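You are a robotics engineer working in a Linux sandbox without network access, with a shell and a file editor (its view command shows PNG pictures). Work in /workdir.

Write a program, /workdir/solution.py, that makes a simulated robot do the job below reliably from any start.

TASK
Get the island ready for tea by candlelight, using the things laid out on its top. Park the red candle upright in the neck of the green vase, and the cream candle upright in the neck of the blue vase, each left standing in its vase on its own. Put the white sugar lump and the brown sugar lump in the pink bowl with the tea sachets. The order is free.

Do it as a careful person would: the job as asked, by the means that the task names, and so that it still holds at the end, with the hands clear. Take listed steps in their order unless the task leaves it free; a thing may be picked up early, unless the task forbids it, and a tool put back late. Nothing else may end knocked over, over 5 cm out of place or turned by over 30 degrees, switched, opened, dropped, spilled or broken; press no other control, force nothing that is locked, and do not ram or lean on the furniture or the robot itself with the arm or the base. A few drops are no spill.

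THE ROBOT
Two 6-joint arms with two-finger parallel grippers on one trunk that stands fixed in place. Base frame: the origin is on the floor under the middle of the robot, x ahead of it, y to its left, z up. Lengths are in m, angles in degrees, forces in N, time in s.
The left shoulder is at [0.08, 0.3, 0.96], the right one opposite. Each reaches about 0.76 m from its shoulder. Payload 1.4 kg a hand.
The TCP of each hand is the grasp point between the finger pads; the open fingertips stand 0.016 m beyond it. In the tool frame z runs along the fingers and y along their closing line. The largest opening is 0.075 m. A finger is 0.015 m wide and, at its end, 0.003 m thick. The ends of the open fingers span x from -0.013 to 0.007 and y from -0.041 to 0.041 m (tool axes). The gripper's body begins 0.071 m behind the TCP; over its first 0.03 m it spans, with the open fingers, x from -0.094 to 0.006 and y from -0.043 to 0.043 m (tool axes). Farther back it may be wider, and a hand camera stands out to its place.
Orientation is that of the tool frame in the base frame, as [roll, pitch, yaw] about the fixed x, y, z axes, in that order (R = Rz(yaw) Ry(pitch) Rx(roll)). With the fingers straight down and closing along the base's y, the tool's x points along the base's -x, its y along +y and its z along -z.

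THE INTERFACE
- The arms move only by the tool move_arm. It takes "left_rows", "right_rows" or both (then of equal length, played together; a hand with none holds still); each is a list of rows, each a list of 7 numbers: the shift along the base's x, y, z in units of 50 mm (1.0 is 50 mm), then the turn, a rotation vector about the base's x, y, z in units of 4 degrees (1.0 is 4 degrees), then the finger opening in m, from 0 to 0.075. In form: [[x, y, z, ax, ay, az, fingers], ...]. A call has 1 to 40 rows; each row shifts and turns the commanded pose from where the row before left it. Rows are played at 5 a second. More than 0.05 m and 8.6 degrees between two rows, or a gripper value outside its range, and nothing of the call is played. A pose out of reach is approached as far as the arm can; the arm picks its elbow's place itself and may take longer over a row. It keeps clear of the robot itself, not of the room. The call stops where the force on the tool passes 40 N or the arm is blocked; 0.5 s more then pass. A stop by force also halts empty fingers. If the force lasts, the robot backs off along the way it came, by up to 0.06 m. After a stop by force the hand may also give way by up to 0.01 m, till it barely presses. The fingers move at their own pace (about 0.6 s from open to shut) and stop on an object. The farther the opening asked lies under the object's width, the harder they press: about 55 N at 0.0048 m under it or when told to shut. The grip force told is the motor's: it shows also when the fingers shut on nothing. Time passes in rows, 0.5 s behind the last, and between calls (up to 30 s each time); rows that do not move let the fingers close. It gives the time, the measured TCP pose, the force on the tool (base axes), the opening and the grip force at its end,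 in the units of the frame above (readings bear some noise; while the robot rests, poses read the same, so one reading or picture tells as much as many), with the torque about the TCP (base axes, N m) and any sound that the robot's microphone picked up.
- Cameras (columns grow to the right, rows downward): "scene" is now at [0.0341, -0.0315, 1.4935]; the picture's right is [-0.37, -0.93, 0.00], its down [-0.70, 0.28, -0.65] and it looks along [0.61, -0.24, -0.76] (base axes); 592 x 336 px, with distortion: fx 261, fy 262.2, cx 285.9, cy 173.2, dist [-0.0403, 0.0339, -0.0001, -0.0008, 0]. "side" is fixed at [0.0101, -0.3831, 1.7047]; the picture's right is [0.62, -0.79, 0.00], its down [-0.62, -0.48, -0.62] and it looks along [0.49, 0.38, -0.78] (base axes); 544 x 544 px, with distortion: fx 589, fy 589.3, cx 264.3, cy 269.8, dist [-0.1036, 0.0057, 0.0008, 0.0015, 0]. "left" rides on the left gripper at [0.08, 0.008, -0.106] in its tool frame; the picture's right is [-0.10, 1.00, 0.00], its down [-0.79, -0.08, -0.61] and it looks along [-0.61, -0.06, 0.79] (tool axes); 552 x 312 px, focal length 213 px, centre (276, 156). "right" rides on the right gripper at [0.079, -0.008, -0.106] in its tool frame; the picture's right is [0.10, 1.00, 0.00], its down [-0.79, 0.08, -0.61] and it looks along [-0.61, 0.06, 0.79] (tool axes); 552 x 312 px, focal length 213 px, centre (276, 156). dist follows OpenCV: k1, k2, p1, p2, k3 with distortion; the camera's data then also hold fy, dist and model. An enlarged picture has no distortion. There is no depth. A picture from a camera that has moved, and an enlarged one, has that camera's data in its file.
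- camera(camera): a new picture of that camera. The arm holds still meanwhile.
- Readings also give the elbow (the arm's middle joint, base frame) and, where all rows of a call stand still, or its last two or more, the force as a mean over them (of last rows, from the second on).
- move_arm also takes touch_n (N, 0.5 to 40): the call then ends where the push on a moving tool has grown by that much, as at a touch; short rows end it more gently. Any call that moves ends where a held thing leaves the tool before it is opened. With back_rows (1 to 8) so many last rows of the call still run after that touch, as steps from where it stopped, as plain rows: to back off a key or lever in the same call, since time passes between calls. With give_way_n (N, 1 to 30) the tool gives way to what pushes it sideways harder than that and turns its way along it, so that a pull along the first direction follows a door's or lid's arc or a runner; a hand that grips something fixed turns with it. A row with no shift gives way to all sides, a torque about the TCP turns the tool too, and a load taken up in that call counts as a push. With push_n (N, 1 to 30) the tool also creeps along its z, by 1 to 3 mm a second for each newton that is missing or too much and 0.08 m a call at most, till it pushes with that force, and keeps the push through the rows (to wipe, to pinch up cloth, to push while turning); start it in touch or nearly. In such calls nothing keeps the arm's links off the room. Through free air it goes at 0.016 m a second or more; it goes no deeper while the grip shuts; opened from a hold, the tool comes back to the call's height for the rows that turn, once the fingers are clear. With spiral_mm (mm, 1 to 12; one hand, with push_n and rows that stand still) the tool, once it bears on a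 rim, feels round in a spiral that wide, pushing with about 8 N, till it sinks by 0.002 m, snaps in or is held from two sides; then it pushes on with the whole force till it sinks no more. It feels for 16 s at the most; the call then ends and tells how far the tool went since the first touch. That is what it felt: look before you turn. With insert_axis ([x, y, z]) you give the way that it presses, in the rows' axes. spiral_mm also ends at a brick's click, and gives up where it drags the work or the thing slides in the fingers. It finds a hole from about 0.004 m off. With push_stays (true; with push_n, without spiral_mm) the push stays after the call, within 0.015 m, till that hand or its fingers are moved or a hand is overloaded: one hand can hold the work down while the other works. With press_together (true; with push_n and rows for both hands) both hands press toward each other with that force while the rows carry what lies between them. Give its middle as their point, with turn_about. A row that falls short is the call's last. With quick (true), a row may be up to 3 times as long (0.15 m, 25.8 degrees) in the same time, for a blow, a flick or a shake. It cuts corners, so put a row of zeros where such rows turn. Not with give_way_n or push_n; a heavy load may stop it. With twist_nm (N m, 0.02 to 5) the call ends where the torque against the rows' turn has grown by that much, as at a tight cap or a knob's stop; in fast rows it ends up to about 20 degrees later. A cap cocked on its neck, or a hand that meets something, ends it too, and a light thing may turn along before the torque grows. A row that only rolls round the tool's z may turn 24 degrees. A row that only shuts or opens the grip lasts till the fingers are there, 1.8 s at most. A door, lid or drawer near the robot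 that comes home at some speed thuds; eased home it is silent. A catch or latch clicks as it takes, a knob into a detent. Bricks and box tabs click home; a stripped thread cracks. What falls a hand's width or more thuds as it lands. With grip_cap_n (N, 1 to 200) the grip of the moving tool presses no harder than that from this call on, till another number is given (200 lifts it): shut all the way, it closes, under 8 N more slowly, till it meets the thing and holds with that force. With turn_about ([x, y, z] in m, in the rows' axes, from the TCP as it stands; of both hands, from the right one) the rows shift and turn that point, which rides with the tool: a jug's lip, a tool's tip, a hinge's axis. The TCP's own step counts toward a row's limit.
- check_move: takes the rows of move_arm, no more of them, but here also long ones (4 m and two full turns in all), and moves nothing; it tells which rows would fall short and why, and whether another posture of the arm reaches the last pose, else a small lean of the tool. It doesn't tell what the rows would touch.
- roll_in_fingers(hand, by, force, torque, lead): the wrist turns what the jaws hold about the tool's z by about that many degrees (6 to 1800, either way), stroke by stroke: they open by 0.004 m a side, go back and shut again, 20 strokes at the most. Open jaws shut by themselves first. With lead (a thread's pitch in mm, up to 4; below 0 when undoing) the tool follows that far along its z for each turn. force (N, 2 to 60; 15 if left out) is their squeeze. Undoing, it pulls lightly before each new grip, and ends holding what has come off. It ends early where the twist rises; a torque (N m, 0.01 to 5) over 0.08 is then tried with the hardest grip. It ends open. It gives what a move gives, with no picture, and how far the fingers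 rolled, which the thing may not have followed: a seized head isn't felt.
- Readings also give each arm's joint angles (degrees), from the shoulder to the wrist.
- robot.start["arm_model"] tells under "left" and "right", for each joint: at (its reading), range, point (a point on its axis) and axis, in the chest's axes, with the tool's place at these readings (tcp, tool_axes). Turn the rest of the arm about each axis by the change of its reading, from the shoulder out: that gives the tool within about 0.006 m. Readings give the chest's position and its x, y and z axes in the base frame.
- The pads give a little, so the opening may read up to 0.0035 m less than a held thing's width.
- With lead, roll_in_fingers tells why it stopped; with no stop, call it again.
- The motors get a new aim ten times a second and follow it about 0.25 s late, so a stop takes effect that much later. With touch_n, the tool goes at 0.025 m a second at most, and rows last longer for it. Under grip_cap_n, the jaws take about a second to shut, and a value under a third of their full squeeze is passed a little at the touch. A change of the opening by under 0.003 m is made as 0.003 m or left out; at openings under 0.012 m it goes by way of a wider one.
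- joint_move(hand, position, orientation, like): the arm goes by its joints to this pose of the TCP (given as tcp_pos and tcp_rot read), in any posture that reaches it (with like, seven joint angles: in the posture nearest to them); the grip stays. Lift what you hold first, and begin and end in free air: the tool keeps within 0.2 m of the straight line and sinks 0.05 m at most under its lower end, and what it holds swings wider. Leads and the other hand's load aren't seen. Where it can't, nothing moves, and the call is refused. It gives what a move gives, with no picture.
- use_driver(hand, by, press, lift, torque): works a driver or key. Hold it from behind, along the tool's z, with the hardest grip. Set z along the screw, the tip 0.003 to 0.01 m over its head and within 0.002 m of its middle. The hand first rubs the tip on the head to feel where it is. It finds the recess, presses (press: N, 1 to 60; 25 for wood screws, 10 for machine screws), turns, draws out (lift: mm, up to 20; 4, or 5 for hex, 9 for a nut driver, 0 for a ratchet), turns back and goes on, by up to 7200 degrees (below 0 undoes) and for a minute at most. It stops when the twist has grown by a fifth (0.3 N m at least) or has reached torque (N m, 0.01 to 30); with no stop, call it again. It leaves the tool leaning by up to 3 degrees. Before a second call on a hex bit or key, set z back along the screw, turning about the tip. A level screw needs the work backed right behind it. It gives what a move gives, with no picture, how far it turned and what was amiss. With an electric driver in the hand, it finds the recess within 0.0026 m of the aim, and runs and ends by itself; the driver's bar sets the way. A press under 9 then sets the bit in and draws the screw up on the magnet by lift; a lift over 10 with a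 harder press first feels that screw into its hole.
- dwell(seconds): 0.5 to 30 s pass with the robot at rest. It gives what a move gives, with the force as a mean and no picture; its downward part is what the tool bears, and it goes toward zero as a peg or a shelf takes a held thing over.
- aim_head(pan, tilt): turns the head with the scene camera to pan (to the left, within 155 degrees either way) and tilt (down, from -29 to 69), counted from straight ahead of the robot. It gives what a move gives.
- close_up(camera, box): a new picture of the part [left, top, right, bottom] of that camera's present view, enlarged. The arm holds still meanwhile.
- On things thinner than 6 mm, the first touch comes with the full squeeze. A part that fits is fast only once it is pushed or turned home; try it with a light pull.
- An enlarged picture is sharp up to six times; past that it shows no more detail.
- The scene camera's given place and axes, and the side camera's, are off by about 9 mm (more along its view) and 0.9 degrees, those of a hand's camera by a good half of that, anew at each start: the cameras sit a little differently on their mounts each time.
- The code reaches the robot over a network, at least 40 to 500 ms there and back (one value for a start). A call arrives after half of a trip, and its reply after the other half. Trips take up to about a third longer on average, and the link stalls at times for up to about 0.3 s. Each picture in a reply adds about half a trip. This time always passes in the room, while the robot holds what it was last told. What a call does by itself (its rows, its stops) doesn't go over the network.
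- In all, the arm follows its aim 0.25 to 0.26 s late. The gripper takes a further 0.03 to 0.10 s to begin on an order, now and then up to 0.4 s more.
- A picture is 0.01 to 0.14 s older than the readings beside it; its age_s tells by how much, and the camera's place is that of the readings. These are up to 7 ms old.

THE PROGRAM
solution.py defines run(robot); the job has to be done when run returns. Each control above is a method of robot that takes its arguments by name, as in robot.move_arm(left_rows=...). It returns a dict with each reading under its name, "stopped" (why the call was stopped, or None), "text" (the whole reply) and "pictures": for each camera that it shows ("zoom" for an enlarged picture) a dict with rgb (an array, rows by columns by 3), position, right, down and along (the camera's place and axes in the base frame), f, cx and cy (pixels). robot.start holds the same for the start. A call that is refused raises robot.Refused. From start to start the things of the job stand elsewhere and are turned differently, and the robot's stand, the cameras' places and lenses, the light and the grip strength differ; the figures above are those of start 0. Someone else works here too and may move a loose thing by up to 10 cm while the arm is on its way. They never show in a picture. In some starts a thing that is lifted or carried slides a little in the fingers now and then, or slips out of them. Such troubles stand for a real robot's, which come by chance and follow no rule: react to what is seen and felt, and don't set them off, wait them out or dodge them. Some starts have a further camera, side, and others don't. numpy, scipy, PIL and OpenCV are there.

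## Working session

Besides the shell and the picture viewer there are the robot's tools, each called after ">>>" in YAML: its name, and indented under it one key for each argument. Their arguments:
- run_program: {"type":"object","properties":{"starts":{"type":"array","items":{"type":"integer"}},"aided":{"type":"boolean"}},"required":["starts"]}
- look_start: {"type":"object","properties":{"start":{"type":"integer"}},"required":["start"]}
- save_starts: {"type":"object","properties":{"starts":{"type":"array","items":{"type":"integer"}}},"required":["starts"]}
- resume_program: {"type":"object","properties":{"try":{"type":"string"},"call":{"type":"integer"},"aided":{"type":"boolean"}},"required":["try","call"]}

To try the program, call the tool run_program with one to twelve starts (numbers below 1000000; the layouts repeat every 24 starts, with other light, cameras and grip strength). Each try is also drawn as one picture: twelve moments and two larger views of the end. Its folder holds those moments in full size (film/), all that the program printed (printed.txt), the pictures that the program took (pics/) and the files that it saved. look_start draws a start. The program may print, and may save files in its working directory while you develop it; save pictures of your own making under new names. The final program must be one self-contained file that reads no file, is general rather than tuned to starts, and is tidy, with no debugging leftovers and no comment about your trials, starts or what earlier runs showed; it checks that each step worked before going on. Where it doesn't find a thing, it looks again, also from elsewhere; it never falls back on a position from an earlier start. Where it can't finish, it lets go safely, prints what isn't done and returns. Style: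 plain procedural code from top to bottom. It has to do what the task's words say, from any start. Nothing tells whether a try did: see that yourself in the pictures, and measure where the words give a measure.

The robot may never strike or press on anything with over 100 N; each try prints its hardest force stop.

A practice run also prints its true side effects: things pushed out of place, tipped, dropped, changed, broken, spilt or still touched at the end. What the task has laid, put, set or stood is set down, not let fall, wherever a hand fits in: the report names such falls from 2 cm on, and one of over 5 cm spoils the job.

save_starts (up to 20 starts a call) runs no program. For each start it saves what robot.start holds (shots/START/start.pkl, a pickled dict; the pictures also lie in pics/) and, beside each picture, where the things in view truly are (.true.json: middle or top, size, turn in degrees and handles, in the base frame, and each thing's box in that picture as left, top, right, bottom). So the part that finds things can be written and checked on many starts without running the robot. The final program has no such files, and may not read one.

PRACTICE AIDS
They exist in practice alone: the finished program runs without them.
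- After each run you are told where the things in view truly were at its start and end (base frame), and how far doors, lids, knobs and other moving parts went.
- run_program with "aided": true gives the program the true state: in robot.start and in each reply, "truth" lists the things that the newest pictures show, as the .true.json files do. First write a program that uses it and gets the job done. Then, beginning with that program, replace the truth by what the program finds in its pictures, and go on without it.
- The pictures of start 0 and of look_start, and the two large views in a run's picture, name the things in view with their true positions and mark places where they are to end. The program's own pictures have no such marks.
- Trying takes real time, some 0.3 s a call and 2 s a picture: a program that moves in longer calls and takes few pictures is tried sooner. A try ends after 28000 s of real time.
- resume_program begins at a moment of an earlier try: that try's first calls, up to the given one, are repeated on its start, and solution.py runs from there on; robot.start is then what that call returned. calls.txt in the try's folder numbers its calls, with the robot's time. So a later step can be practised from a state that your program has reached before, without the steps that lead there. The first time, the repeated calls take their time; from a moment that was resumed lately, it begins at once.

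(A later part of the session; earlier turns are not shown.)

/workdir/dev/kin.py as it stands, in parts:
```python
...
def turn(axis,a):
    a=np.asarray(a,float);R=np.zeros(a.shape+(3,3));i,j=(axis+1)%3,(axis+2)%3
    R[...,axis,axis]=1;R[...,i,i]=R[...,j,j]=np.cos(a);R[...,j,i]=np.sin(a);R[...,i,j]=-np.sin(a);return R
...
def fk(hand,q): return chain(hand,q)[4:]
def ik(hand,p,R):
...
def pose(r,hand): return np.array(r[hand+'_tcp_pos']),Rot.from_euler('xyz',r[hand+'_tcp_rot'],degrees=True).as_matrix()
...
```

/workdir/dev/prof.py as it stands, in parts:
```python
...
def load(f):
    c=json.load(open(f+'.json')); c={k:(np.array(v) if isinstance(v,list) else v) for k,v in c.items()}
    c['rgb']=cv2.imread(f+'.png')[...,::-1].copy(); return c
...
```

View /tmp/v/a.png

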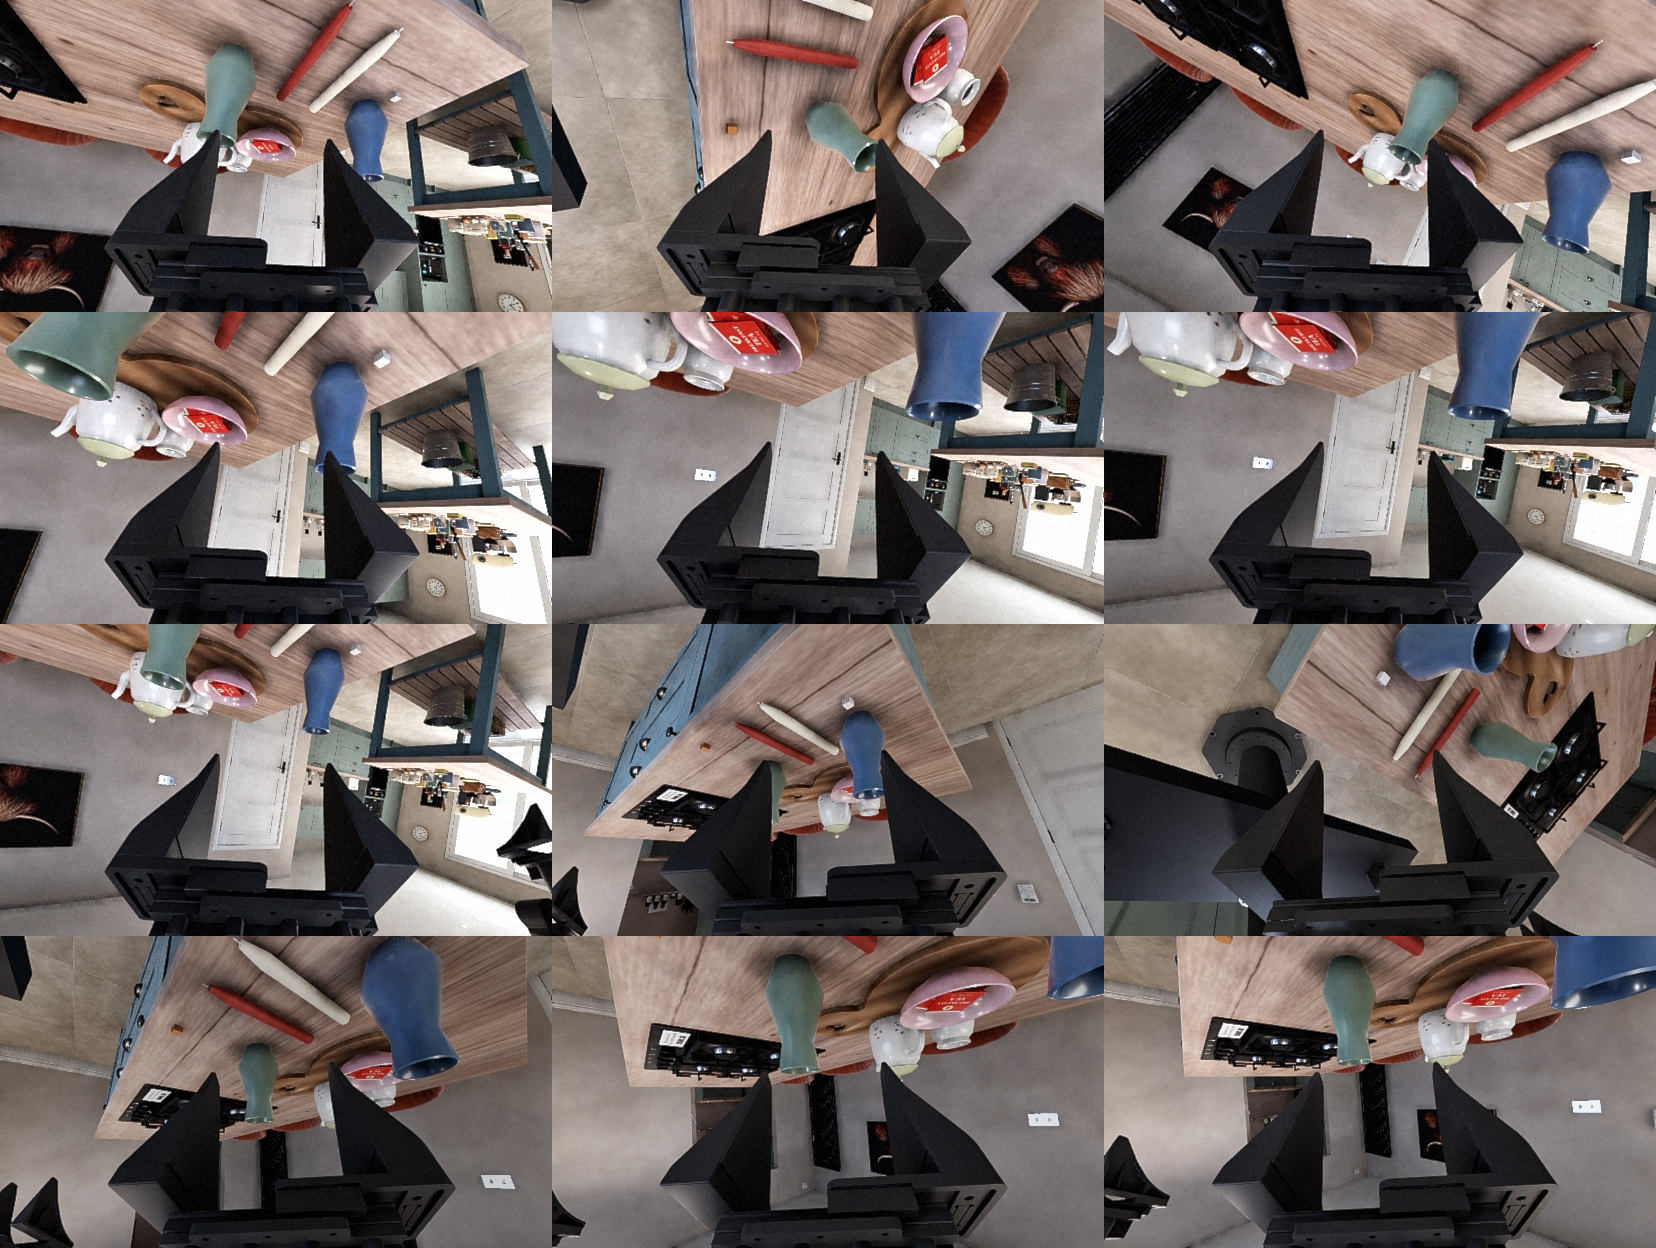

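```bash
cd /workdir; cat > dev/vis.py <<'E'
import cv2, numpy as np
from scipy.optimize import least_squares
from scipy.spatial.transform import Rotation as Rot
from kin import turn
TABLE=0.91
RING=np.linspace(0,2*np.pi,48,endpoint=False)
def lathe(profile): return np.concatenate([np.stack([r*np.cos(RING),r*np.sin(RING),0*RING+h],-1) for h,r in profile])
VASE=[lathe([(0,0.03),(0.0485,0.045),(0.113,0.0227)]),lathe([(0.113,0.0227),(0.161,0.0296)])]
BOWL=[lathe([(0.039,0.067),(0.0725,0.084)])]
CANDLE=[lathe([(-0.1065,0.01),(0.077,0.01),(0.108,0.005)])[:,[2,0,1]]]
LUMP=[np.array([[a,b,c] for a in(-.0075,.0075) for b in(-.0075,.0075) for c in(-.0068,.0068)])]
def tones(rgb):
    l=np.log(cv2.GaussianBlur(rgb.astype(np.float32),(0,0),0.8)+8)
    return np.stack([l[...,0]-l[...,1],l[...,2]-l[...,1],l.mean(-1)],-1)
def ramp(v,a,b): return np.clip((v-a)/(b-a),0,1)
def likeness(t,colour):
    a,b,l=t[...,0],t[...,1],t[...,2]
    if colour=='red': return ramp(a,0.2,0.45)*ramp(a+b,0.1,0.3)
    if colour=='blue': return ramp(a,-0.15,-0.3)*ramp(b,0.15,0.28)*ramp(b-a,0.45,0.6)
    if colour=='green': return ramp(a,-0.2,-0.28)*ramp(b+0.5*a,0.06,-0.02)
    if colour in('cream','white'): return ramp(a,-0.04,-0.1)*ramp(a,-0.33,-0.26)*ramp(l,-0.15,0.25)*ramp(b,0.26,0.18)
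    if colour=='pink': return np.maximum(ramp(a+2*b,0.07,0.15)*ramp(b,0.0,0.06)*ramp(l,-0.7,-0.4)*ramp(a,-0.2,-0.14),ramp(a,0.45,0.6))
    if colour=='brown': return ramp(b+0.3*a,-0.1,-0.2)
    if colour=='dark': return ramp(l,-0.6,-1.0)*ramp(a,0.0,-0.1)
def mkview(p,wood=None):
    t=tones(p['rgb'])
    if wood is None:
        g=(t[...,0]>0.09)&(t[...,0]<0.32)&(t[...,1]>-0.17)&(t[...,1]<0.03)&(t[...,2]>4.2); wood=np.median(t[g],0)
    return dict(at=np.array(p['position']),axes=np.stack([p['right'],p['down'],p['along']],1),f=p['f'],centre=np.array([p['cx'],p['cy']]),tones=(t-wood).astype(np.float32),rgb=p['rgb'],wood=wood)
def project(v,P):
    d=(P-v['at'])@v['axes']; return v['centre']+v['f']*d[...,:2]/np.maximum(d[...,2:],0.01)
def shifted(v,x): return {**v,'at':v['at']+x[:3],'axes':Rot.from_rotvec(x[3:6]).as_matrix()@v['axes']}
def sample(img,u):
    s=u.shape[:-1]; m=u.reshape(s[0],-1,2).astype(np.float32)
    return cv2.remap(img,m[...,0],m[...,1],cv2.INTER_LINEAR,borderMode=cv2.BORDER_REPLICATE).reshape(s+img.shape[2:])
def outline(v,pieces,count=120):
    flat=[project(v,p).astype(np.float32) for p in pieces]; hulls=[cv2.convexHull(u,returnPoints=False)[:,0] for u in flat]
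    first=0;out=[]
    for k,(u,i) in enumerate(zip(flat,hulls)):
        j=np.roll(i,-1); L=np.linalg.norm(u[j]-u[i],axis=1)+1e-6; cum=np.r_[0,np.cumsum(L)]
        s=np.linspace(0,cum[-1],count,endpoint=False); e=np.searchsorted(cum,s,'right')-1; t=((s-cum[e])/L[e])[:,None]
        d=u[j[e]]-u[i[e]]; p=u[i[e]]+d*t; n=d[:,::-1]*[1,-1]/L[e,None]; n*=np.sign(((p-u[i].mean(0))*n).sum(1))[:,None]
        keep=np.ones(count,bool)
        for m in range(len(flat)):
            if m!=k: keep&=[cv2.pointPolygonTest(flat[m][hulls[m]],(float(a),float(b)),True)<-1 for a,b in p]
        out.append([x[keep] for x in(i[e]+first,j[e]+first,t,p,n)]); first+=len(u)
    return [np.concatenate(x) for x in zip(*out)]
def inside(v,u,m=2): return (u>m).all(-1)&(u<np.array(v['tones'].shape[1::-1])-m-1).all(-1)
def find_edges(v,colour,u,n,reach):
    o=np.arange(-reach-4,reach+4.1,0.5); q=u[:,None]+o[:,None]*n[:,None]; t=sample(v['tones'],q)
    like=likeness(t,colour); dark=likeness(t,'dark')
    c=np.cumsum(like,1); side=np.clip((2*c[:,8:-8]-c[:,:-16]-c[:,16:])/8,0,1)
    g=np.linalg.norm((t[:,9:-7]-t[:,7:-9])*[1,1,0.35],axis=-1)
    s=side**2*g*inside(v,q[:,8:-8],4)*(1 if colour=='dark' else 1-dark[:,16:])
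    b=s.argmax(1); r=np.arange(len(u)); k=np.clip(b[:,None]+np.arange(-2,3),0,s.shape[1]-1); w=s[r[:,None],k]**2+1e-12
    off=(o[8:-8][k]*w).sum(1)/w.sum(1)
    return u+n*off[:,None],(side[r,b]>0.3)&(s[r,b]>0.002)
def best_shift(v,colour,u,n,reach,w=3):
    like=likeness(v['tones'],colour).astype(np.float32); best=np.zeros(2)
    for R,st in((reach,max(1.5,reach/14)),(max(1.5,reach/14),1)):
        g=np.arange(-R,R+.1,st); S=best+np.stack(np.meshgrid(g,g),-1).reshape(-1,1,2); ww=max(w,st)
        sc=((sample(like,S+u-n*ww)-sample(like,S+u+n*ww))*inside(v,S+u)).mean(1); best=S[sc.argmax(),0]
    return best,sc.max()
def fit(scene,sigma,x=None,reaches=(8,5,3,3)):
    x=np.zeros(len(sigma)) if x is None else x
    for reach in reaches:
        marks=[]
        for v,colour,pieces in scene(x):
            i,j,t,u,n=outline(v,pieces); e,ok=find_edges(v,colour,u,n,reach); marks.append((i[ok],j[ok],t[ok],n[ok],e[ok],len(u)))
        def misfit(x):
            r=[]
            for (v,_,pieces),(i,j,t,n,e,_) in zip(scene(x),marks):
                P=np.concatenate(pieces); r.append(((project(v,P[i]+(P[j]-P[i])*t)-e)*n).sum(1))
            return r
        def cost(x):
            r=np.concatenate(misfit(x)); c=max(1,reach/3)
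            return np.r_[np.sign(r)*np.sqrt(np.log1p((r/c)**2))*0.6,x/sigma]
        x=least_squares(cost,x,x_scale=sigma,max_nfev=8).x
    return x,[(np.abs(r)<1.5).sum()/m[5] for r,m in zip(misfit(x),marks)]
def draw(scene,x):
    ims={}
    for v,c,pieces in scene(x):
        im=ims.setdefault(id(v['rgb']),v['rgb'][...,::-1].copy()); u=outline(v,pieces)[3]
        for p in u[inside(v,u)]: im[int(round(p[1])),int(round(p[0]))]=(0,255,0)
    return list(ims.values())
E
cat > dev/err.py <<'E'
import sys,pickle; sys.path.insert(0,'dev')
from vis import *
from kin import pose,ik
np.set_printoptions(precision=1,suppress=True,linewidth=200)
put=lambda m,p,yaw=0:[a@turn(2,np.radians(yaw)).T+p for a in m]
W=[('blue',put(VASE,[.55,.04,.91])),('green',put(VASE,[.55,-.25,.91])),('red',put(CANDLE,[.495,-.14,.92],180)),('cream',put(CANDLE,[.495,-.06,.92],180)),('white',put(LUMP,[.485,.054,.917],90)),('brown',put(LUMP,[.383,-.27,.917],-94)),('pink',put(BOWL,[.768,-.105,.91]))]
allr=[]
for run in sys.argv[1:]:
  log=pickle.load(open(run+'/log.pkl','rb')); ims=[];wood={}
  for e in log:
    if e[0]=='head': continue
    h,r=e[0],e[1]; v=mkview(e[2],wood.get(h)); wood[h]=v['wood']; z=mkview(e[3],wood[h])
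    vis=lambda v:[(c,p) for c,p in W if inside(v,project(v,np.concatenate(p))).mean()>0.3 and ((np.concatenate(p)-v['at'])@v['axes'][:,2]).min()>0.03]
    a=vis(v); b=vis(z)
    P=[];U=[]
    for c,p in a:
        u,n=outline(v,p)[3:]; s,sc=best_shift(v,c,u,n,28,2)
        if sc>0.25: m=np.concatenate(p).mean(0); P.append(m);U.append(project(v,m)+s)
    sig=np.r_[[0.012]*3,[0.08]*3]
    if len(P)<2: continue
    x=least_squares(lambda x:np.r_[(project(shifted(v,x),np.array(P))-U).ravel()/3,x/sig],np.zeros(6),loss='soft_l1').x
    scene=lambda x:[(shifted(v,x),c,p) for c,p in a]+[(shifted(z,x),c,p) for c,p in b]
    x,q=fit(scene,sig,x,(10,8,5,3,3))
    p,R=pose(r,h); D=Rot.from_rotvec(x[3:]).as_matrix(); tip=v['at']+x[:3]+D@(p-v['at'])-p
    qq=ik(h,p,R)[0]; dq=ik(h,p+tip,D@R)[0]-qq
    print(h[0],np.degrees(qq).round(),'tcp',tip*1000,'rot',np.degrees(x[3:]),'tool',np.degrees(R.T@x[3:]),'dq',np.degrees(dq),'n',len(a),'q%.2f'%np.mean(q))
    ims.append(draw(scene,x)[0]); allr.append((run,h,qq,tip,x[3:],np.mean(q),len(a)))
  print()
ims=ims[::2][:9]
cv2.imwrite('/tmp/v/a.png',np.vstack([np.hstack(ims[r*3:r*3+3]) for r in range(3)]))
pickle.dump(allr,open('/tmp/err.pkl','wb'))
E
time python3 dev/err.py runs/005_start24 runs/005_start48 runs/005_start72
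```

```text
r [15. -0. 69. 80.  0. -0.] tcp [-10.6  -1.7   6.1] rot [-3.2 -2.7  2.7] tool [ 1.8 -1.8 -4.2] dq [ 2.2 -3.3  2.4 -0.8  2.9 -2.4] n 6 q0.59
r [15.  0. 70. 80.  0. 49.] tcp [-9.   2.8  6.7] rot [-3.3 -2.6  2.7] tool [ 0.  -2.5 -4.3] dq [ 2.8 -1.8  0.2  0.1  3.3 -1.9] n 6 q0.57
r [ 15.   0.  70.  80.   0. -50.] tcp [-9.2 -2.7 12.3] rot [-3.6 -2.2  2.8] tool [ 2.3  0.8 -4.5] dq [ 1.8 -2.3  0.2  0.9  3.  -3. ] n 6 q0.62
r [ 15.   0.  70.  80.   0. 100.] tcp [-6.5  7.5  9.2] rot [-3.4 -2.4  2.9] tool [-1.8 -1.7 -4.5] dq [ 3.1 -0.2 -2.2  1.   3.5 -1.9] n 5 q0.60
r [  15.    0.   70.   80.   -0. -100.] tcp [-2.8  0.4 13.2] rot [-3.7 -2.2  2.8] tool [ 0.7  2.3 -4.5] dq [ 1.4 -0.8 -1.2  0.9  2.9 -3.3] n 7 q0.64
r [15. -0. 70. 80. 25. -0.] tcp [-18.2   4.    8.7] rot [-3.5 -1.5  2.3] tool [ 2.1 -2.1 -3.3] dq [ 3.9 -4.   3.   0.3  4.1 -0.5] n 6 q0.55
r [ 15.   0.  70.  80. -24.  -0.] tcp [-8.9 -2.9  2.4] rot [-2.8 -4.4  2.3] tool [ 2.2 -1.6 -5.1] dq [ 1.9 -3.7  2.9 -1.7  3.1 -2.6] n 6 q0.61
r [25. 24. 46. 75.  0.  0.] tcp [-6.1 -4.2  6.1] rot [-2.5 -2.6  3.2] tool [ 0.9 -1.3 -4.6] dq [ 0.8 -3.3  3.9 -2.   1.3 -4. ] n 6 q0.39
r [25. 21. 60. 45.  0.  0.] tcp [ -8.2 -25.8   7.8] rot [-2.6 -2.3  6.8] tool [-3.6 -1.  -6.7] dq [-3.8 -4.8  5.2 -1.1 -6.8 -8.8] n 2 q0.43
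r [ 26. -20.  85.  65.   0.   0.] tcp [-8.5 -5.3  7.8] rot [-3.1 -3.   2. ] tool [ 1.  -1.4 -4.4] dq [ 1.7 -2.  -0.1  0.6  2.3 -3.4] n 6 q0.41
r [15. -0. 70. 80.  1.  0.] tcp [-11.5   0.1   6.3] rot [-3.2 -2.7  2.9] tool [ 1.8 -1.9 -4.4] dq [ 2.7 -3.4  2.4 -0.8  3.1 -2.2] n 6 q0.59
l [-35.  -0.  69.  80.   0.   0.] tcp [-3.8  3.4  0.6] rot [1.6 0.9 1.7] tool [-1.6  1.7 -1.1] dq [-0.7  0.8 -1.7  2.5 -1.9 -1.7] n 7 q0.62
l [-35.   0.  70.  80.  -0. -50.] tcp [-1.1  7.7 -3.5] rot [1.2 1.3 1. ] tool [-1.8  0.6 -0.7] dq [ 0.9  0.1  0.1  1.5 -0.3  0. ] n 6 q0.61
l [-35.   0.  70.  80.   0.  50.] tcp [-1.2  3.4  2.2] rot [1.3 1.2 1. ] tool [ 0.8  1.8 -0.7] dq [ 0.   1.7 -3.1  3.1 -0.8 -0.7] n 7 q0.66
l [-35.   0.  70.  80.  -0. -99.] tcp [-3.2  3.8 -3.2] rot [1.5 1.5 0.8] tool [-1.9 -1.1 -0.5] dq [-0.2  0.7 -1.1  2.5 -0.9 -0.7] n 5 q0.61
l [-35.   0.  70.  80.  -0.  99.] tcp [-1.5  1.4 -3.1] rot [1.  0.9 0.7] tool [ 1.4  0.4 -0.5] dq [-0.3  0.6 -0.5  1.2 -0.8 -0.8] n 7 q0.51
l [-35.   0.  70.  80. -24.   1.] tcp [-4.8  2.6  6.4] rot [1.6 1.1 1.1] tool [-1.1  1.9  0.2] dq [-0.7  2.  -4.3  4.7 -1.4 -1.3] n 7 q0.60
l [-35.   0.  70.  80.  25.   0.] tcp [-0.5  7.5 -3.5] rot [1.4 1.1 1. ] tool [-0.9  1.3 -1.2] dq [ 0.9  0.   0.2  1.6 -0.5  0.2] n 7 q0.56
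l [-44.  24.  46.  75.   1.   0.] tcp [ 2.2  6.3 -4.6] rot [1.2 1.1 0.9] tool [-0.6  1.6 -0.7] dq [ 0.7  0.8 -0.7  1.6 -0.2 -0.1] n 6 q0.52
l [-45.  39.  30.  60.   0.   0.] tcp [ 4.8 20.7 -5.1] rot [ 0.4  1.9 -1.2] tool [ 1.6  1.6 -0.1] dq [ 3.  -3.2  5.8 -0.9  3.9  1.9] n 2 q0.51
l [-45.  21.  59.  46.   0.   0.] tcp [ 5.2 19.9 -3.5] rot [ 0.7  2.1 -1.2] tool [ 1.6  2.  -0. ] dq [ 3.2 -0.7  0.3  2.4  4.1  2. ] n 2 q0.55
l [-45. -20.  84.  64.   0.   0.] tcp [-5.6  4.7 -3.7] rot [1.3 0.8 1.4] tool [-1.3  1.5 -0.6] dq [-1.2 -0.4  0.1  1.8 -2.2 -1.4] n 6 q0.57
l [-35.  -0.  70.  80.   0.   0.] tcp [-4.3  2.7 -1. ] rot [1.4 0.7 1.3] tool [-1.3  1.4 -0.7] dq [-0.7  0.3 -0.6  1.7 -1.6 -1.4] n 7 q0.65

r [15. -0. 70. 79.  0. -0.] tcp [-19.5  -7.2  11.5] rot [-3.3 -2.6  2.8] tool [ 1.9 -1.7 -4.4] dq [ 1.6 -4.5  1.9  0.9  2.7 -3.1] n 6 q0.60
r [15. -0. 70. 80.  0. 50.] tcp [-20.8   6.   10.9] rot [-3.6 -2.5  3. ] tool [ 0.1 -2.5 -4.7] dq [ 4.5 -3.1  0.1  1.6  4.3 -0.9] n 6 q0.59
r [ 15.  -0.  70.  80.   0. -50.] tcp [-13.4 -10.8  19.8] rot [-3.7 -2.4  2.9] tool [ 2.4  0.8 -4.7] dq [ 0.3 -2.6 -1.6  2.8  2.3 -4.4] n 6 q0.64
r [ 15.   0.  70.  80.   0. 100.] tcp [-13.7  13.6  17.3] rot [-3.3 -2.1  3.1] tool [-1.5 -1.4 -4.5] dq [ 4.7  0.4 -5.2  3.8  4.  -0.5] n 4 q0.69
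r [  15.    0.   70.   80.   -0. -100.] tcp [-1.6 -5.8 24.8] rot [-3.6 -2.3  3.1] tool [ 0.9  2.2 -4.7] dq [-0.1  0.8 -6.1  3.9  1.9 -4.8] n 7 q0.66
r [15. -0. 70. 80. 25. -0.] tcp [-26.6   0.9  13.5] rot [-3.5 -1.2  2.4] tool [ 2.  -1.9 -3.5] dq [ 3.8 -4.9  2.3  2.1  3.9 -0.7] n 6 q0.54
r [ 15.   0.  70.  81. -24.  -0.] tcp [-15.5 -11.7   6.2] rot [-2.8 -4.3  2.7] tool [ 2.  -1.4 -5.3] dq [ 0.3 -4.5  2.4  0.4  2.1 -4.4] n 6 q0.64
r [25. 24. 46. 75. -0.  0.] tcp [-14.5 -11.2  10.1] rot [-2.7 -2.7  3.3] tool [ 1.  -1.3 -4.8] dq [ 0.4 -5.7  6.2 -1.8  1.2 -4.5] n 6 q0.40
r [ 25. -20.  85.  64.   0.  -0.] tcp [-18.  -11.4   7.8] rot [-3.4 -3.1  1.8] tool [ 1.4 -1.4 -4.5] dq [ 1.7 -4.   0.9  1.7  2.7 -3.5] n 6 q0.43
r [16. -1. 71. 80.  1.  0.] tcp [-20.   -5.4  11.4] rot [-3.3 -2.7  3.1] tool [ 1.8 -1.7 -4.6] dq [ 2.1 -4.5  1.9  0.9  2.9 -2.9] n 6 q0.60
l [-35.  -0.  70.  79.  -0.  -0.] tcp [-14.9   9.5   6.2] rot [1.7 1.2 1.3] tool [-1.3  2.  -0.8] dq [-0.9 -0.7 -1.9  4.6 -1.7 -1.6] n 7 q0.60
l [-35.  -0.  70.  80.   0. -50.] tcp [-12.    6.3   3.6] rot [0.9 1.4 0.7] tool [-1.5  0.9 -0.6] dq [-0.5 -0.6 -1.1  3.5 -0.5 -1. ] n 6 q0.61
l [-35.  -0.  70.  80.  -0.  50.] tcp [-8.5 13.2  8.3] rot [1.6 1.4 1.1] tool [ 0.9  2.1 -0.7] dq [ 0.7  0.5 -3.7  5.2 -0.7 -0. ] n 7 q0.68
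l [ -35.   -0.   70.   80.   -0. -100.] tcp [-8.7 -1.2  8.3] rot [1.5 1.6 0.7] tool [-2.  -1.  -0.4] dq [-1.7  2.2 -5.9  5.8 -1.4 -1.9] n 5 q0.65
l [-35.   0.  70.  80.   0. 100.] tcp [-1.4 12.2  7. ] rot [1.3 1.  0.6] tool [ 1.7  0.4 -0.3] dq [ 1.6  1.1 -4.   4.4  0.1  1. ] n 7 q0.52
l [-35.   0.  70.  80. -24.   1.] tcp [-18.1   5.3   9.8] rot [1.5 1.4 1.1] tool [-0.9  2.1  0.2] dq [-1.8  0.3 -3.7  6.5 -1.7 -2.6] n 7 q0.61
l [-35.  -0.  70.  80.  25.   0.] tcp [-9.4 16.9  3.4] rot [1.6 1.4 0.8] tool [-0.8  1.7 -1.2] dq [ 1.5 -1.2 -0.7  4.3 -0.1  1. ] n 7 q0.54
l [-45.  24.  47.  75.   0.  -0.] tcp [-8.7 14.1  0.1] rot [1.4 1.4 0.8] tool [-0.5  1.9 -0.7] dq [ 0.5 -2.   2.1  1.9 -0.2 -0.3] n 6 q0.51
l [-45.  39.  31.  60.  -0.  -0.] tcp [-8.7 25.8 -4.7] rot [ 0.6  1.9 -0.6] tool [ 1.1  1.8 -0.4] dq [ 2.1 -8.3 14.1 -3.9  2.7  1. ] n 2 q0.53
l [-45.  21.  59.  46.  -0.  -0.] tcp [-5.9 31.6 -3.4] rot [ 0.6  2.3 -1.8] tool [2.1 2.1 0. ] dq [ 3.6 -4.8  5.9  1.1  5.   2.3] n 2 q0.56
l [-45. -20.  85.  64.  -0.  -0.] tcp [-14.8  14.8  -1.8] rot [1.4 1.3 1.1] tool [-0.9  1.9 -0.7] dq [-0.8 -2.1  0.   4.  -1.5 -1.2] n 6 q0.57
l [-35.  -0.  70.  80.   0.   0.] tcp [-15.6   7.9   4.7] rot [1.6 1.1 1.1] tool [-1.2  1.8 -0.6] dq [-1.2 -1.1 -0.9  3.8 -1.7 -1.7] n 7 q0.66

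r [15. -0. 69. 80.  0. -0.] tcp [ 6.9  0.6 -0.5] rot [-2.5 -2.9  3.4] tool [ 1.  -2.2 -4.5] dq [ 1.  -1.   2.1 -3.3  1.5 -3.7] n 6 q0.56
r [15.  0. 70. 80. -0. 50.] tcp [ 6.2 -7.6  0.3] rot [-2.3 -2.8  3.7] tool [-1.1 -1.9 -4.7] dq [-1.  -0.7  1.1 -2.6  0.  -5.6] n 6 q0.51
r [ 15.  -0.  70.  80.   0. -50.] tcp [ 4.1 10.5  7.3] rot [-3.8 -1.8  3.1] tool [ 1.9  1.1 -4.7] dq [ 3.7  1.1 -2.   0.3  3.9 -1.6] n 6 q0.62
r [ 15.   0.  70.  80.   0. 100.] tcp [-0.5 -3.4 -1.2] rot [-3.6 -3.   3.2] tool [-2.3 -1.7 -4.9] dq [ 0.5 -1.7  2.4 -2.7  2.2 -4.5] n 5 q0.55
r [  15.    0.   70.   80.   -0. -100.] tcp [ 0.3 15.   3.1] rot [-4.3 -1.7  3.1] tool [ 0.1  2.5 -5. ] dq [ 4.4 -0.1  0.6 -0.9  4.6 -1.2] n 7 q0.59
r [15. -0. 70. 80. 25. -0.] tcp [-5.4  4.1  8.5] rot [-3.7 -1.7  2.4] tool [ 2.3 -2.3 -3.4] dq [ 3.1 -1.9  1.3 -0.7  3.8 -1.5] n 6 q0.50
r [ 15.   0.  70.  80. -25.  -0.] tcp [ 6.8  4.5 -0.5] rot [-2.5 -4.6  3.1] tool [ 1.6 -1.6 -5.7] dq [ 2.2 -0.4  0.6 -2.7  2.7 -3. ] n 6 q0.60
r [25. 24. 46. 75. -0.  0.] tcp [12.2  2.8  4. ] rot [-2.7 -2.3  4. ] tool [ 0.5 -1.  -5.2] dq [ 0.4  3.6 -6.2  1.6  0.7 -4.9] n 6 q0.36
r [25. 40. 28. 61.  0.  0.] tcp [ 11.6 -11.5  11.2] rot [-3.  -1.6  7. ] tool [-3.2 -0.2 -7.1] dq [ -2.4   6.6 -14.4   7.9  -5.1  -8.6] n 2 q0.33
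r [25. 21. 60. 45.  0.  0.] tcp [ 10.5 -17.8  13. ] rot [-3.  -1.9  7.2] tool [-3.8 -0.5 -7. ] dq [-3.7  2.2 -6.2  3.9 -6.8 -9.2] n 2 q0.37
r [ 25. -20.  85.  65.  -0.  -0.] tcp [ 9.5 -1.4 11.7] rot [-3.1 -2.8  3. ] tool [ 0.2 -1.2 -5. ] dq [-0.3  1.9 -3.5  0.3 -0.  -5.2] n 6 q0.38
r [16. -1. 71. 80.  1.  0.] tcp [ 7.   2.1 -0.8] rot [-2.4 -2.8  3.7] tool [ 0.8 -2.1 -4.7] dq [ 1.3 -0.8  2.  -3.3  1.4 -3.7] n 6 q0.57
l [-35.  -1.  70.  79.   0.  -0.] tcp [-12.5   4.7   2.7] rot [1.9 1.5 1.4] tool [-1.3  2.3 -0.8] dq [-1.4  0.1 -1.7  4.  -1.9 -2.1] n 7 q0.54
l [-35.  -0.  70.  80.  -0. -50.] tcp [-7.9  3.1 -0.3] rot [1.  1.5 0.4] tool [-1.5  1.  -0.4] dq [-0.5  0.1 -0.9  2.6 -0.4 -0.8] n 6 q0.53
l [-35.   0.  70.  80.   0.  50.] tcp [-6.  10.5  3.7] rot [1.9 1.7 1.1] tool [ 1.3  2.4 -0.7] dq [ 0.6  1.  -3.1  4.6 -0.8 -0.2] n 7 q0.58
l [ -35.    0.   70.   80.   -0. -100.] tcp [-3.7 -2.1  1.3] rot [1.2 1.2 0.5] tool [-1.5 -0.8 -0.3] dq [-1.1  1.6 -3.1  3.1 -1.1 -1.3] n 5 q0.59
l [-35.   0.  70.  80.   0. 100.] tcp [-0.5  9.  -0.4] rot [1.6 0.9 0.5] tool [ 1.8  0.7 -0. ] dq [ 0.9  0.5 -1.2  2.3 -0.5  0.8] n 6 q0.50
l [-35.   0.  70.  80. -24.   1.] tcp [-13.3   2.7   5.9] rot [1.6 1.8 1.2] tool [-0.8  2.5  0.2] dq [-1.5  1.2 -3.7  5.9 -1.5 -2.5] n 7 q0.53
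l [-35.  -0.  70.  80.  25.   0.] tcp [-8.9 10.3 -1.9] rot [1.5 1.4 0.6] tool [-0.7  1.7 -1.1] dq [ 0.4 -1.2  0.9  2.3 -0.5  0. ] n 7 q0.48
l [-45.  24.  46.  75.   0.  -0.] tcp [-5.   7.2 -6.3] rot [1.6 1.4 0.6] tool [-0.4  2.1 -0.4] dq [ 0.1 -0.7  1.7  1.1 -0.4 -0.3] n 6 q0.44
l [-45.  39.  30.  60.  -0.  -0.] tcp [-5.2 15.3 -2.7] rot [ 1.2  2.7 -0.4] tool [ 0.9  2.8 -0.6] dq [ 1.3 -1.1  0.7  3.2  1.9  0.3] n 2 q0.45
l [-45.  20.  60.  45.  -0.  -0.] tcp [-5.3 18.5 -3.6] rot [ 1.3  2.6 -0.9] tool [ 1.3  2.8 -0.2] dq [ 1.9 -1.6  1.1  3.3  2.8  1.1] n 2 q0.49
l [-45. -20.  86.  64.  -0.  -0.] tcp [-10.    8.4  -3.7] rot [1.6 1.6 0.6] tool [-0.5  2.2 -0.4] dq [-0.7 -0.6 -0.4  3.3 -1.  -0.9] n 6 q0.52
l [-35.  -1.  71.  80.   0.   0.] tcp [-12.3   3.4   1.3] rot [1.8 1.5 1. ] tool [-1.   2.2 -0.5] dq [-1.5  0.  -1.2  3.5 -1.8 -1.9] n 7 q0.58

real	0m17.580s
user	0m17.518s
sys	0m0.439s
```

```bash
cd /workdir; cat > dev/err2.py <<'E'
import sys,pickle; sys.path.insert(0,'dev')
from vis import *
from kin import *
np.set_printoptions(precision=1,suppress=True,linewidth=200)
A=pickle.load(open('/tmp/err.pkl','rb'))
for run in sorted({a[0] for a in A}):
  for h in('right','left'):
    D=[a for a in A if a[0]==run and a[1]==h and a[6]>=4 and a[5]>0.45]
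    q=np.array([a[2] for a in D]); p,R=fk(h,q); C=np.array([0.08,0.008 if h=='left' else -0.008,-0.106])
    Rm=Rot.from_rotvec([a[4] for a in D]).as_matrix()@R; cm=p+np.array([a[3] for a in D])+Rm@C
    def res(x,raw=False):
        p2,R2=fk(h,q+x[:6]); c=p2+R2@(C+x[6:9]); Rc=R2@Rot.from_rotvec(x[9:12]).as_matrix()
        a=(c-cm); b=Rot.from_matrix(Rc@Rm.transpose(0,2,1)).as_rotvec()
        if raw: return a*1000,np.degrees(b),(p2-p)*1000
        return np.r_[a.ravel()/0.002,b.ravel()/0.005,x/np.r_[[0.05]*6,[0.006]*3,[0.009]*3]]
    x=least_squares(res,np.zeros(12)).x; a,b,t=res(x,True)
    print(run,h,'dq',np.degrees(x[:6]),'mount',x[6:9]*1000,np.degrees(x[9:]),'rms',a.std(0),b.std(0),'tcp',t.mean(0))
E
python3 dev/err2.py
```

```text
runs/005_start24 right dq [ 2.1 -1.6  1.5 -1.4  3.1 -2.5] mount [ 5.7  1.6 -7.8] [-0.1 -0.1 -0.1] rms [2.8 1.5 1.4] [0.2 0.3 0.2] tcp [-2.3  1.1  3.4]
runs/005_start24 left dq [-0.1  0.5  0.6  0.6 -0.8 -0.7] mount [-0.5  1.1 -6.6] [-0.3 -0.1 -0. ] rms [2.4 1.8 2.7] [0.2 0.2 0.2] tcp [-0.3  2.1 -7.1]
runs/005_start48 right dq [ 2.  -1.2  0.1 -0.5  2.9 -2.8] mount [ 12.9  -0.5 -14.3] [ 0.  -0.  -0.1] rms [2.4 1.3 1.4] [0.2 0.3 0.1] tcp [-2.7  1.   6.7]
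runs/005_start48 left dq [-0.   0.6 -0.3  1.5 -0.7 -0.6] mount [  7.2  -0.4 -14.7] [-0.1  0.1 -0. ] rms [2.1 1.9 2.3] [0.2 0.2 0.2] tcp [-1.7  3.3 -4.5]
runs/005_start72 right dq [ 2.1 -1.8  3.2 -3.1  3.1 -2.9] mount [-6.8 -2.3 -1.7] [-0.7  0.  -0.1] rms [4.4 3.2 3. ] [0.5 0.5 0.3] tcp [ 0.9  2.3 -1.7]
runs/005_start72 left dq [-0.2  0.8 -0.4  1.5 -0.9 -0.7] mount [ 4.7 -1.5 -9.2] [0.1 0.4 0. ] rms [1.8 1.8 2.9] [0.2 0.2 0.3] tcp [-1.6  2.5 -4.5]
```

View /tmp/v/a.png

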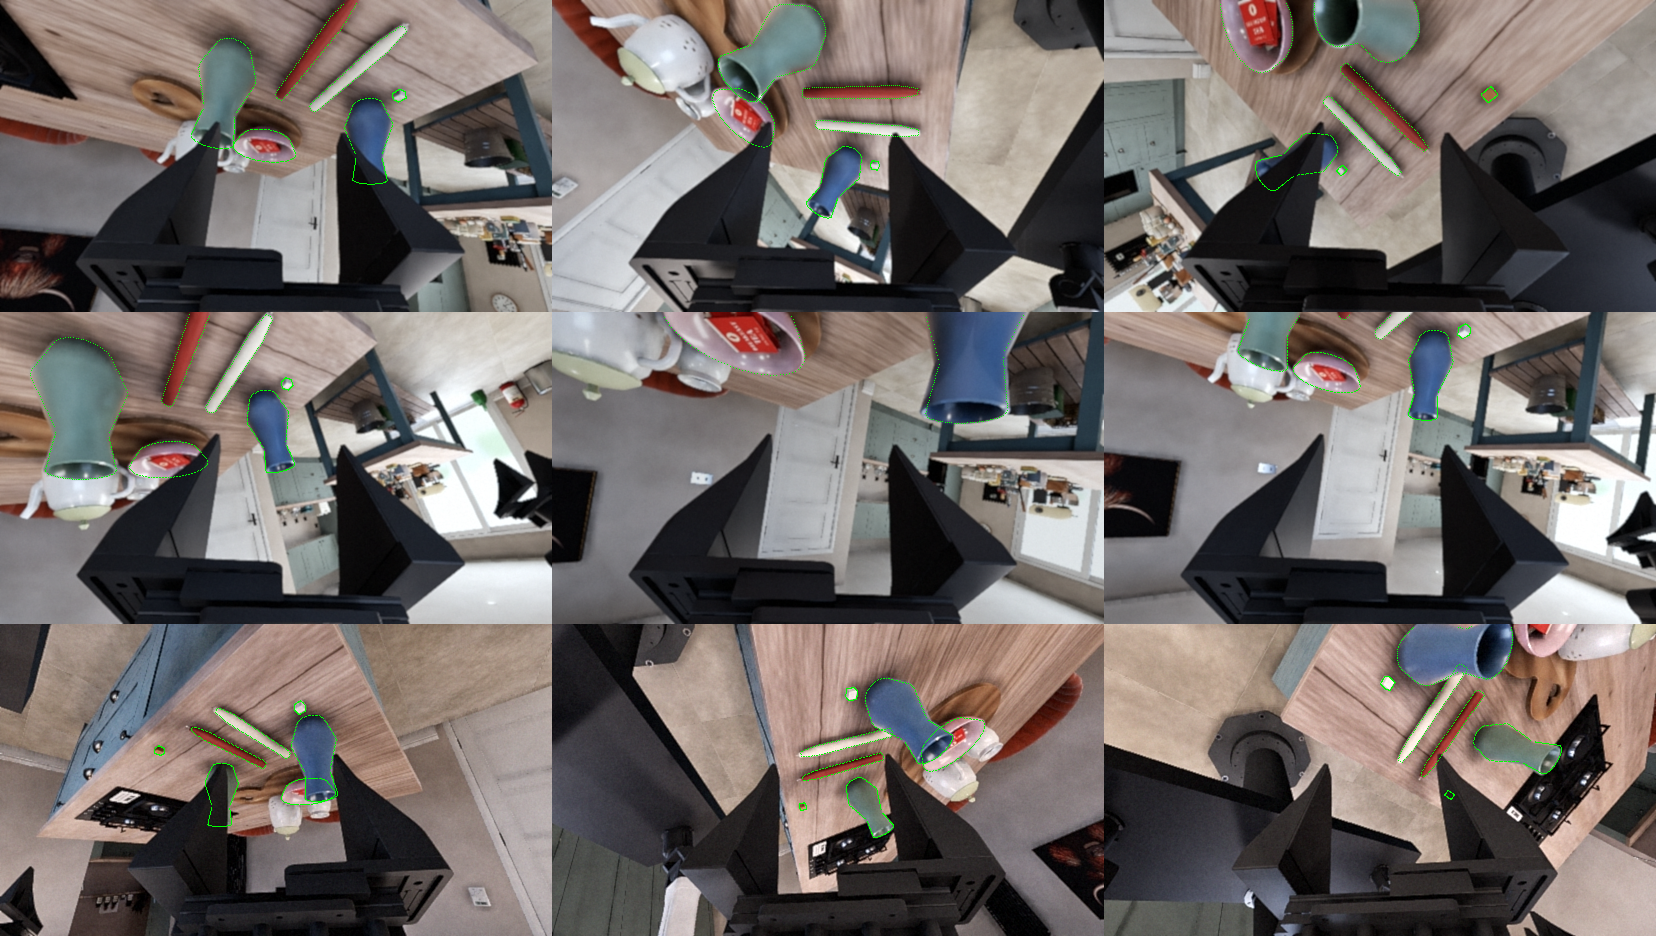

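```bash
cd /workdir
python3 - <<'E'
import sys,pickle,cv2; sys.path.insert(0,'dev')
from kin import *
np.set_printoptions(precision=4,suppress=True,linewidth=200)
for i in [0,1,2,3,24,25,26]:
    s=pickle.load(open(f'shots/{i}/start.pkl','rb'))
    o=[]
    for h in('left','right'):
        p,R=pose(s,h); c=s['pictures'][h]; o.append(f"{R.T@(c['position']-p)} {R.T@c['along']} {R.T@c['right']} {c['f']} {c['cx']} {c['rgb'].shape[:2]} {c.get('dist')}")
    c=s['pictures']['scene']; print(i,o[0],'|',o[1][:30],c['f'],c['rgb'].shape)
print(sorted({(round(pickle.load(open(f'shots/{i}/start.pkl','rb'))['pictures']['scene']['f']),round(pickle.load(open(f'shots/{i}/start.pkl','rb'))['pictures']['left']['f'])) for i in range(40)}))
log=pickle.load(open('runs/004_start0/log.pkl','rb'))
F=[e for e in log if e[0]=='fing']
ims=[]
for e in (F[0],F[2]):
    im=cv2.resize((255*(e[2]['rgb']/255.)**0.6).astype(np.uint8)[...,::-1],None,fx=3,fy=3,interpolation=cv2.INTER_CUBIC)
    for x in range(0,552,25): cv2.line(im,(x*3+1,0),(x*3+1,936),(0,200,0),1); cv2.putText(im,str(x),(x*3+3,110),0,0.45,(0,0,255))
    for y in range(0,312,25): cv2.line(im,(0,y*3+1),(1656,y*3+1),(0,200,0),1); cv2.putText(im,str(y),(2,y*3),0,0.45,(0,0,255))
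    ims.append(im[90:860]); print({k:v for k,v in e[2].items() if k!='rgb'})
cv2.imwrite('/tmp/v/a.png',np.vstack(ims))
E
```

```text
0 [ 0.0795  0.0075 -0.1068] [-0.6095 -0.0592  0.7905] [-0.0969  0.9953 -0.0001] 213.4 276.0 (312, 552) None | [ 0.0787 -0.0069 -0.1069] [-0. 261.0 (336, 592, 3)
1 [ 0.0796  0.0077 -0.1069] [-0.6092 -0.0597  0.7908] [-0.0991  0.9951 -0.0011] 213.4 276.0 (312, 552) None | [ 0.0774 -0.0082 -0.1071] [-0. 252.9 (336, 592, 3)
2 [ 0.0796  0.0081 -0.1068] [-0.6082 -0.0609  0.7915] [-0.0988  0.995   0.0008] 213.4 276.0 (312, 552) None | [ 0.0808 -0.0092 -0.1069] [-0. 209.7 (336, 592, 3)
3 [ 0.0796  0.0078 -0.107 ] [-0.6083 -0.061   0.7914] [-0.1001  0.9949 -0.0002] 213.4 276.0 (312, 552) None | [ 0.0797 -0.0062 -0.1073] [-0. 283.4 (336, 592, 3)
24 [ 0.0792  0.0075 -0.107 ] [-0.61   -0.0584  0.7902] [-0.0968  0.9954 -0.0011] 213.4 276.0 (312, 552) None | [ 0.0795 -0.0066 -0.107 ] [-0. 243.1 (336, 592, 3)
25 [ 0.0795  0.0079 -0.1068] [-0.6088 -0.0598  0.791 ] [-0.0971  0.9953  0.0005] 213.4 276.0 (312, 552) None | [ 0.0805 -0.0084 -0.1068] [-0. 228.0 (336, 592, 3)
26 [ 0.0793  0.0079 -0.1071] [-0.6086 -0.0596  0.7913] [-0.0968  0.9952  0.0005] 213.4 276.0 (312, 552) None | [ 0.0792 -0.0065 -0.1072] [-0. 264.4 (336, 592, 3)
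[(210, 213), (213, 213), (214, 213), (215, 213), (217, 213), (218, 213), (225, 213), (226, 213), (228, 213), (230, 213), (231, 213), (232, 213), (233, 213), (236, 213), (237, 213), (239, 213), (241, 213), (243, 213), (244, 213), (245, 213), (247, 213), (251, 213), (252, 213), (253, 213), (261, 213), (263, 213), (264, 213), (268, 213), (273, 213), (275, 213), (278, 213), (279, 213), (283, 213), (290, 213)]
{'position': array([ 0.289 , -0.3687,  1.1506]), 'right': array([ 0.1688,  0.9848, -0.0402]), 'down': array([ 0.4545, -0.0415,  0.8898]), 'along': array([ 0.8746, -0.1685, -0.4547]), 'f': 327.2, 'cx': 269.9, 'cy': 88.5, 'age_s': 0.032}
{'position': array([ 0.29  , -0.3689,  1.1496]), 'right': array([ 0.1682,  0.985 , -0.0402]), 'down': array([ 0.4584, -0.0421,  0.8878]), 'along': array([ 0.8726, -0.1678, -0.4585]), 'f': 327.2, 'cx': 269.9, 'cy': 88.5, 'age_s': 0.035}
```

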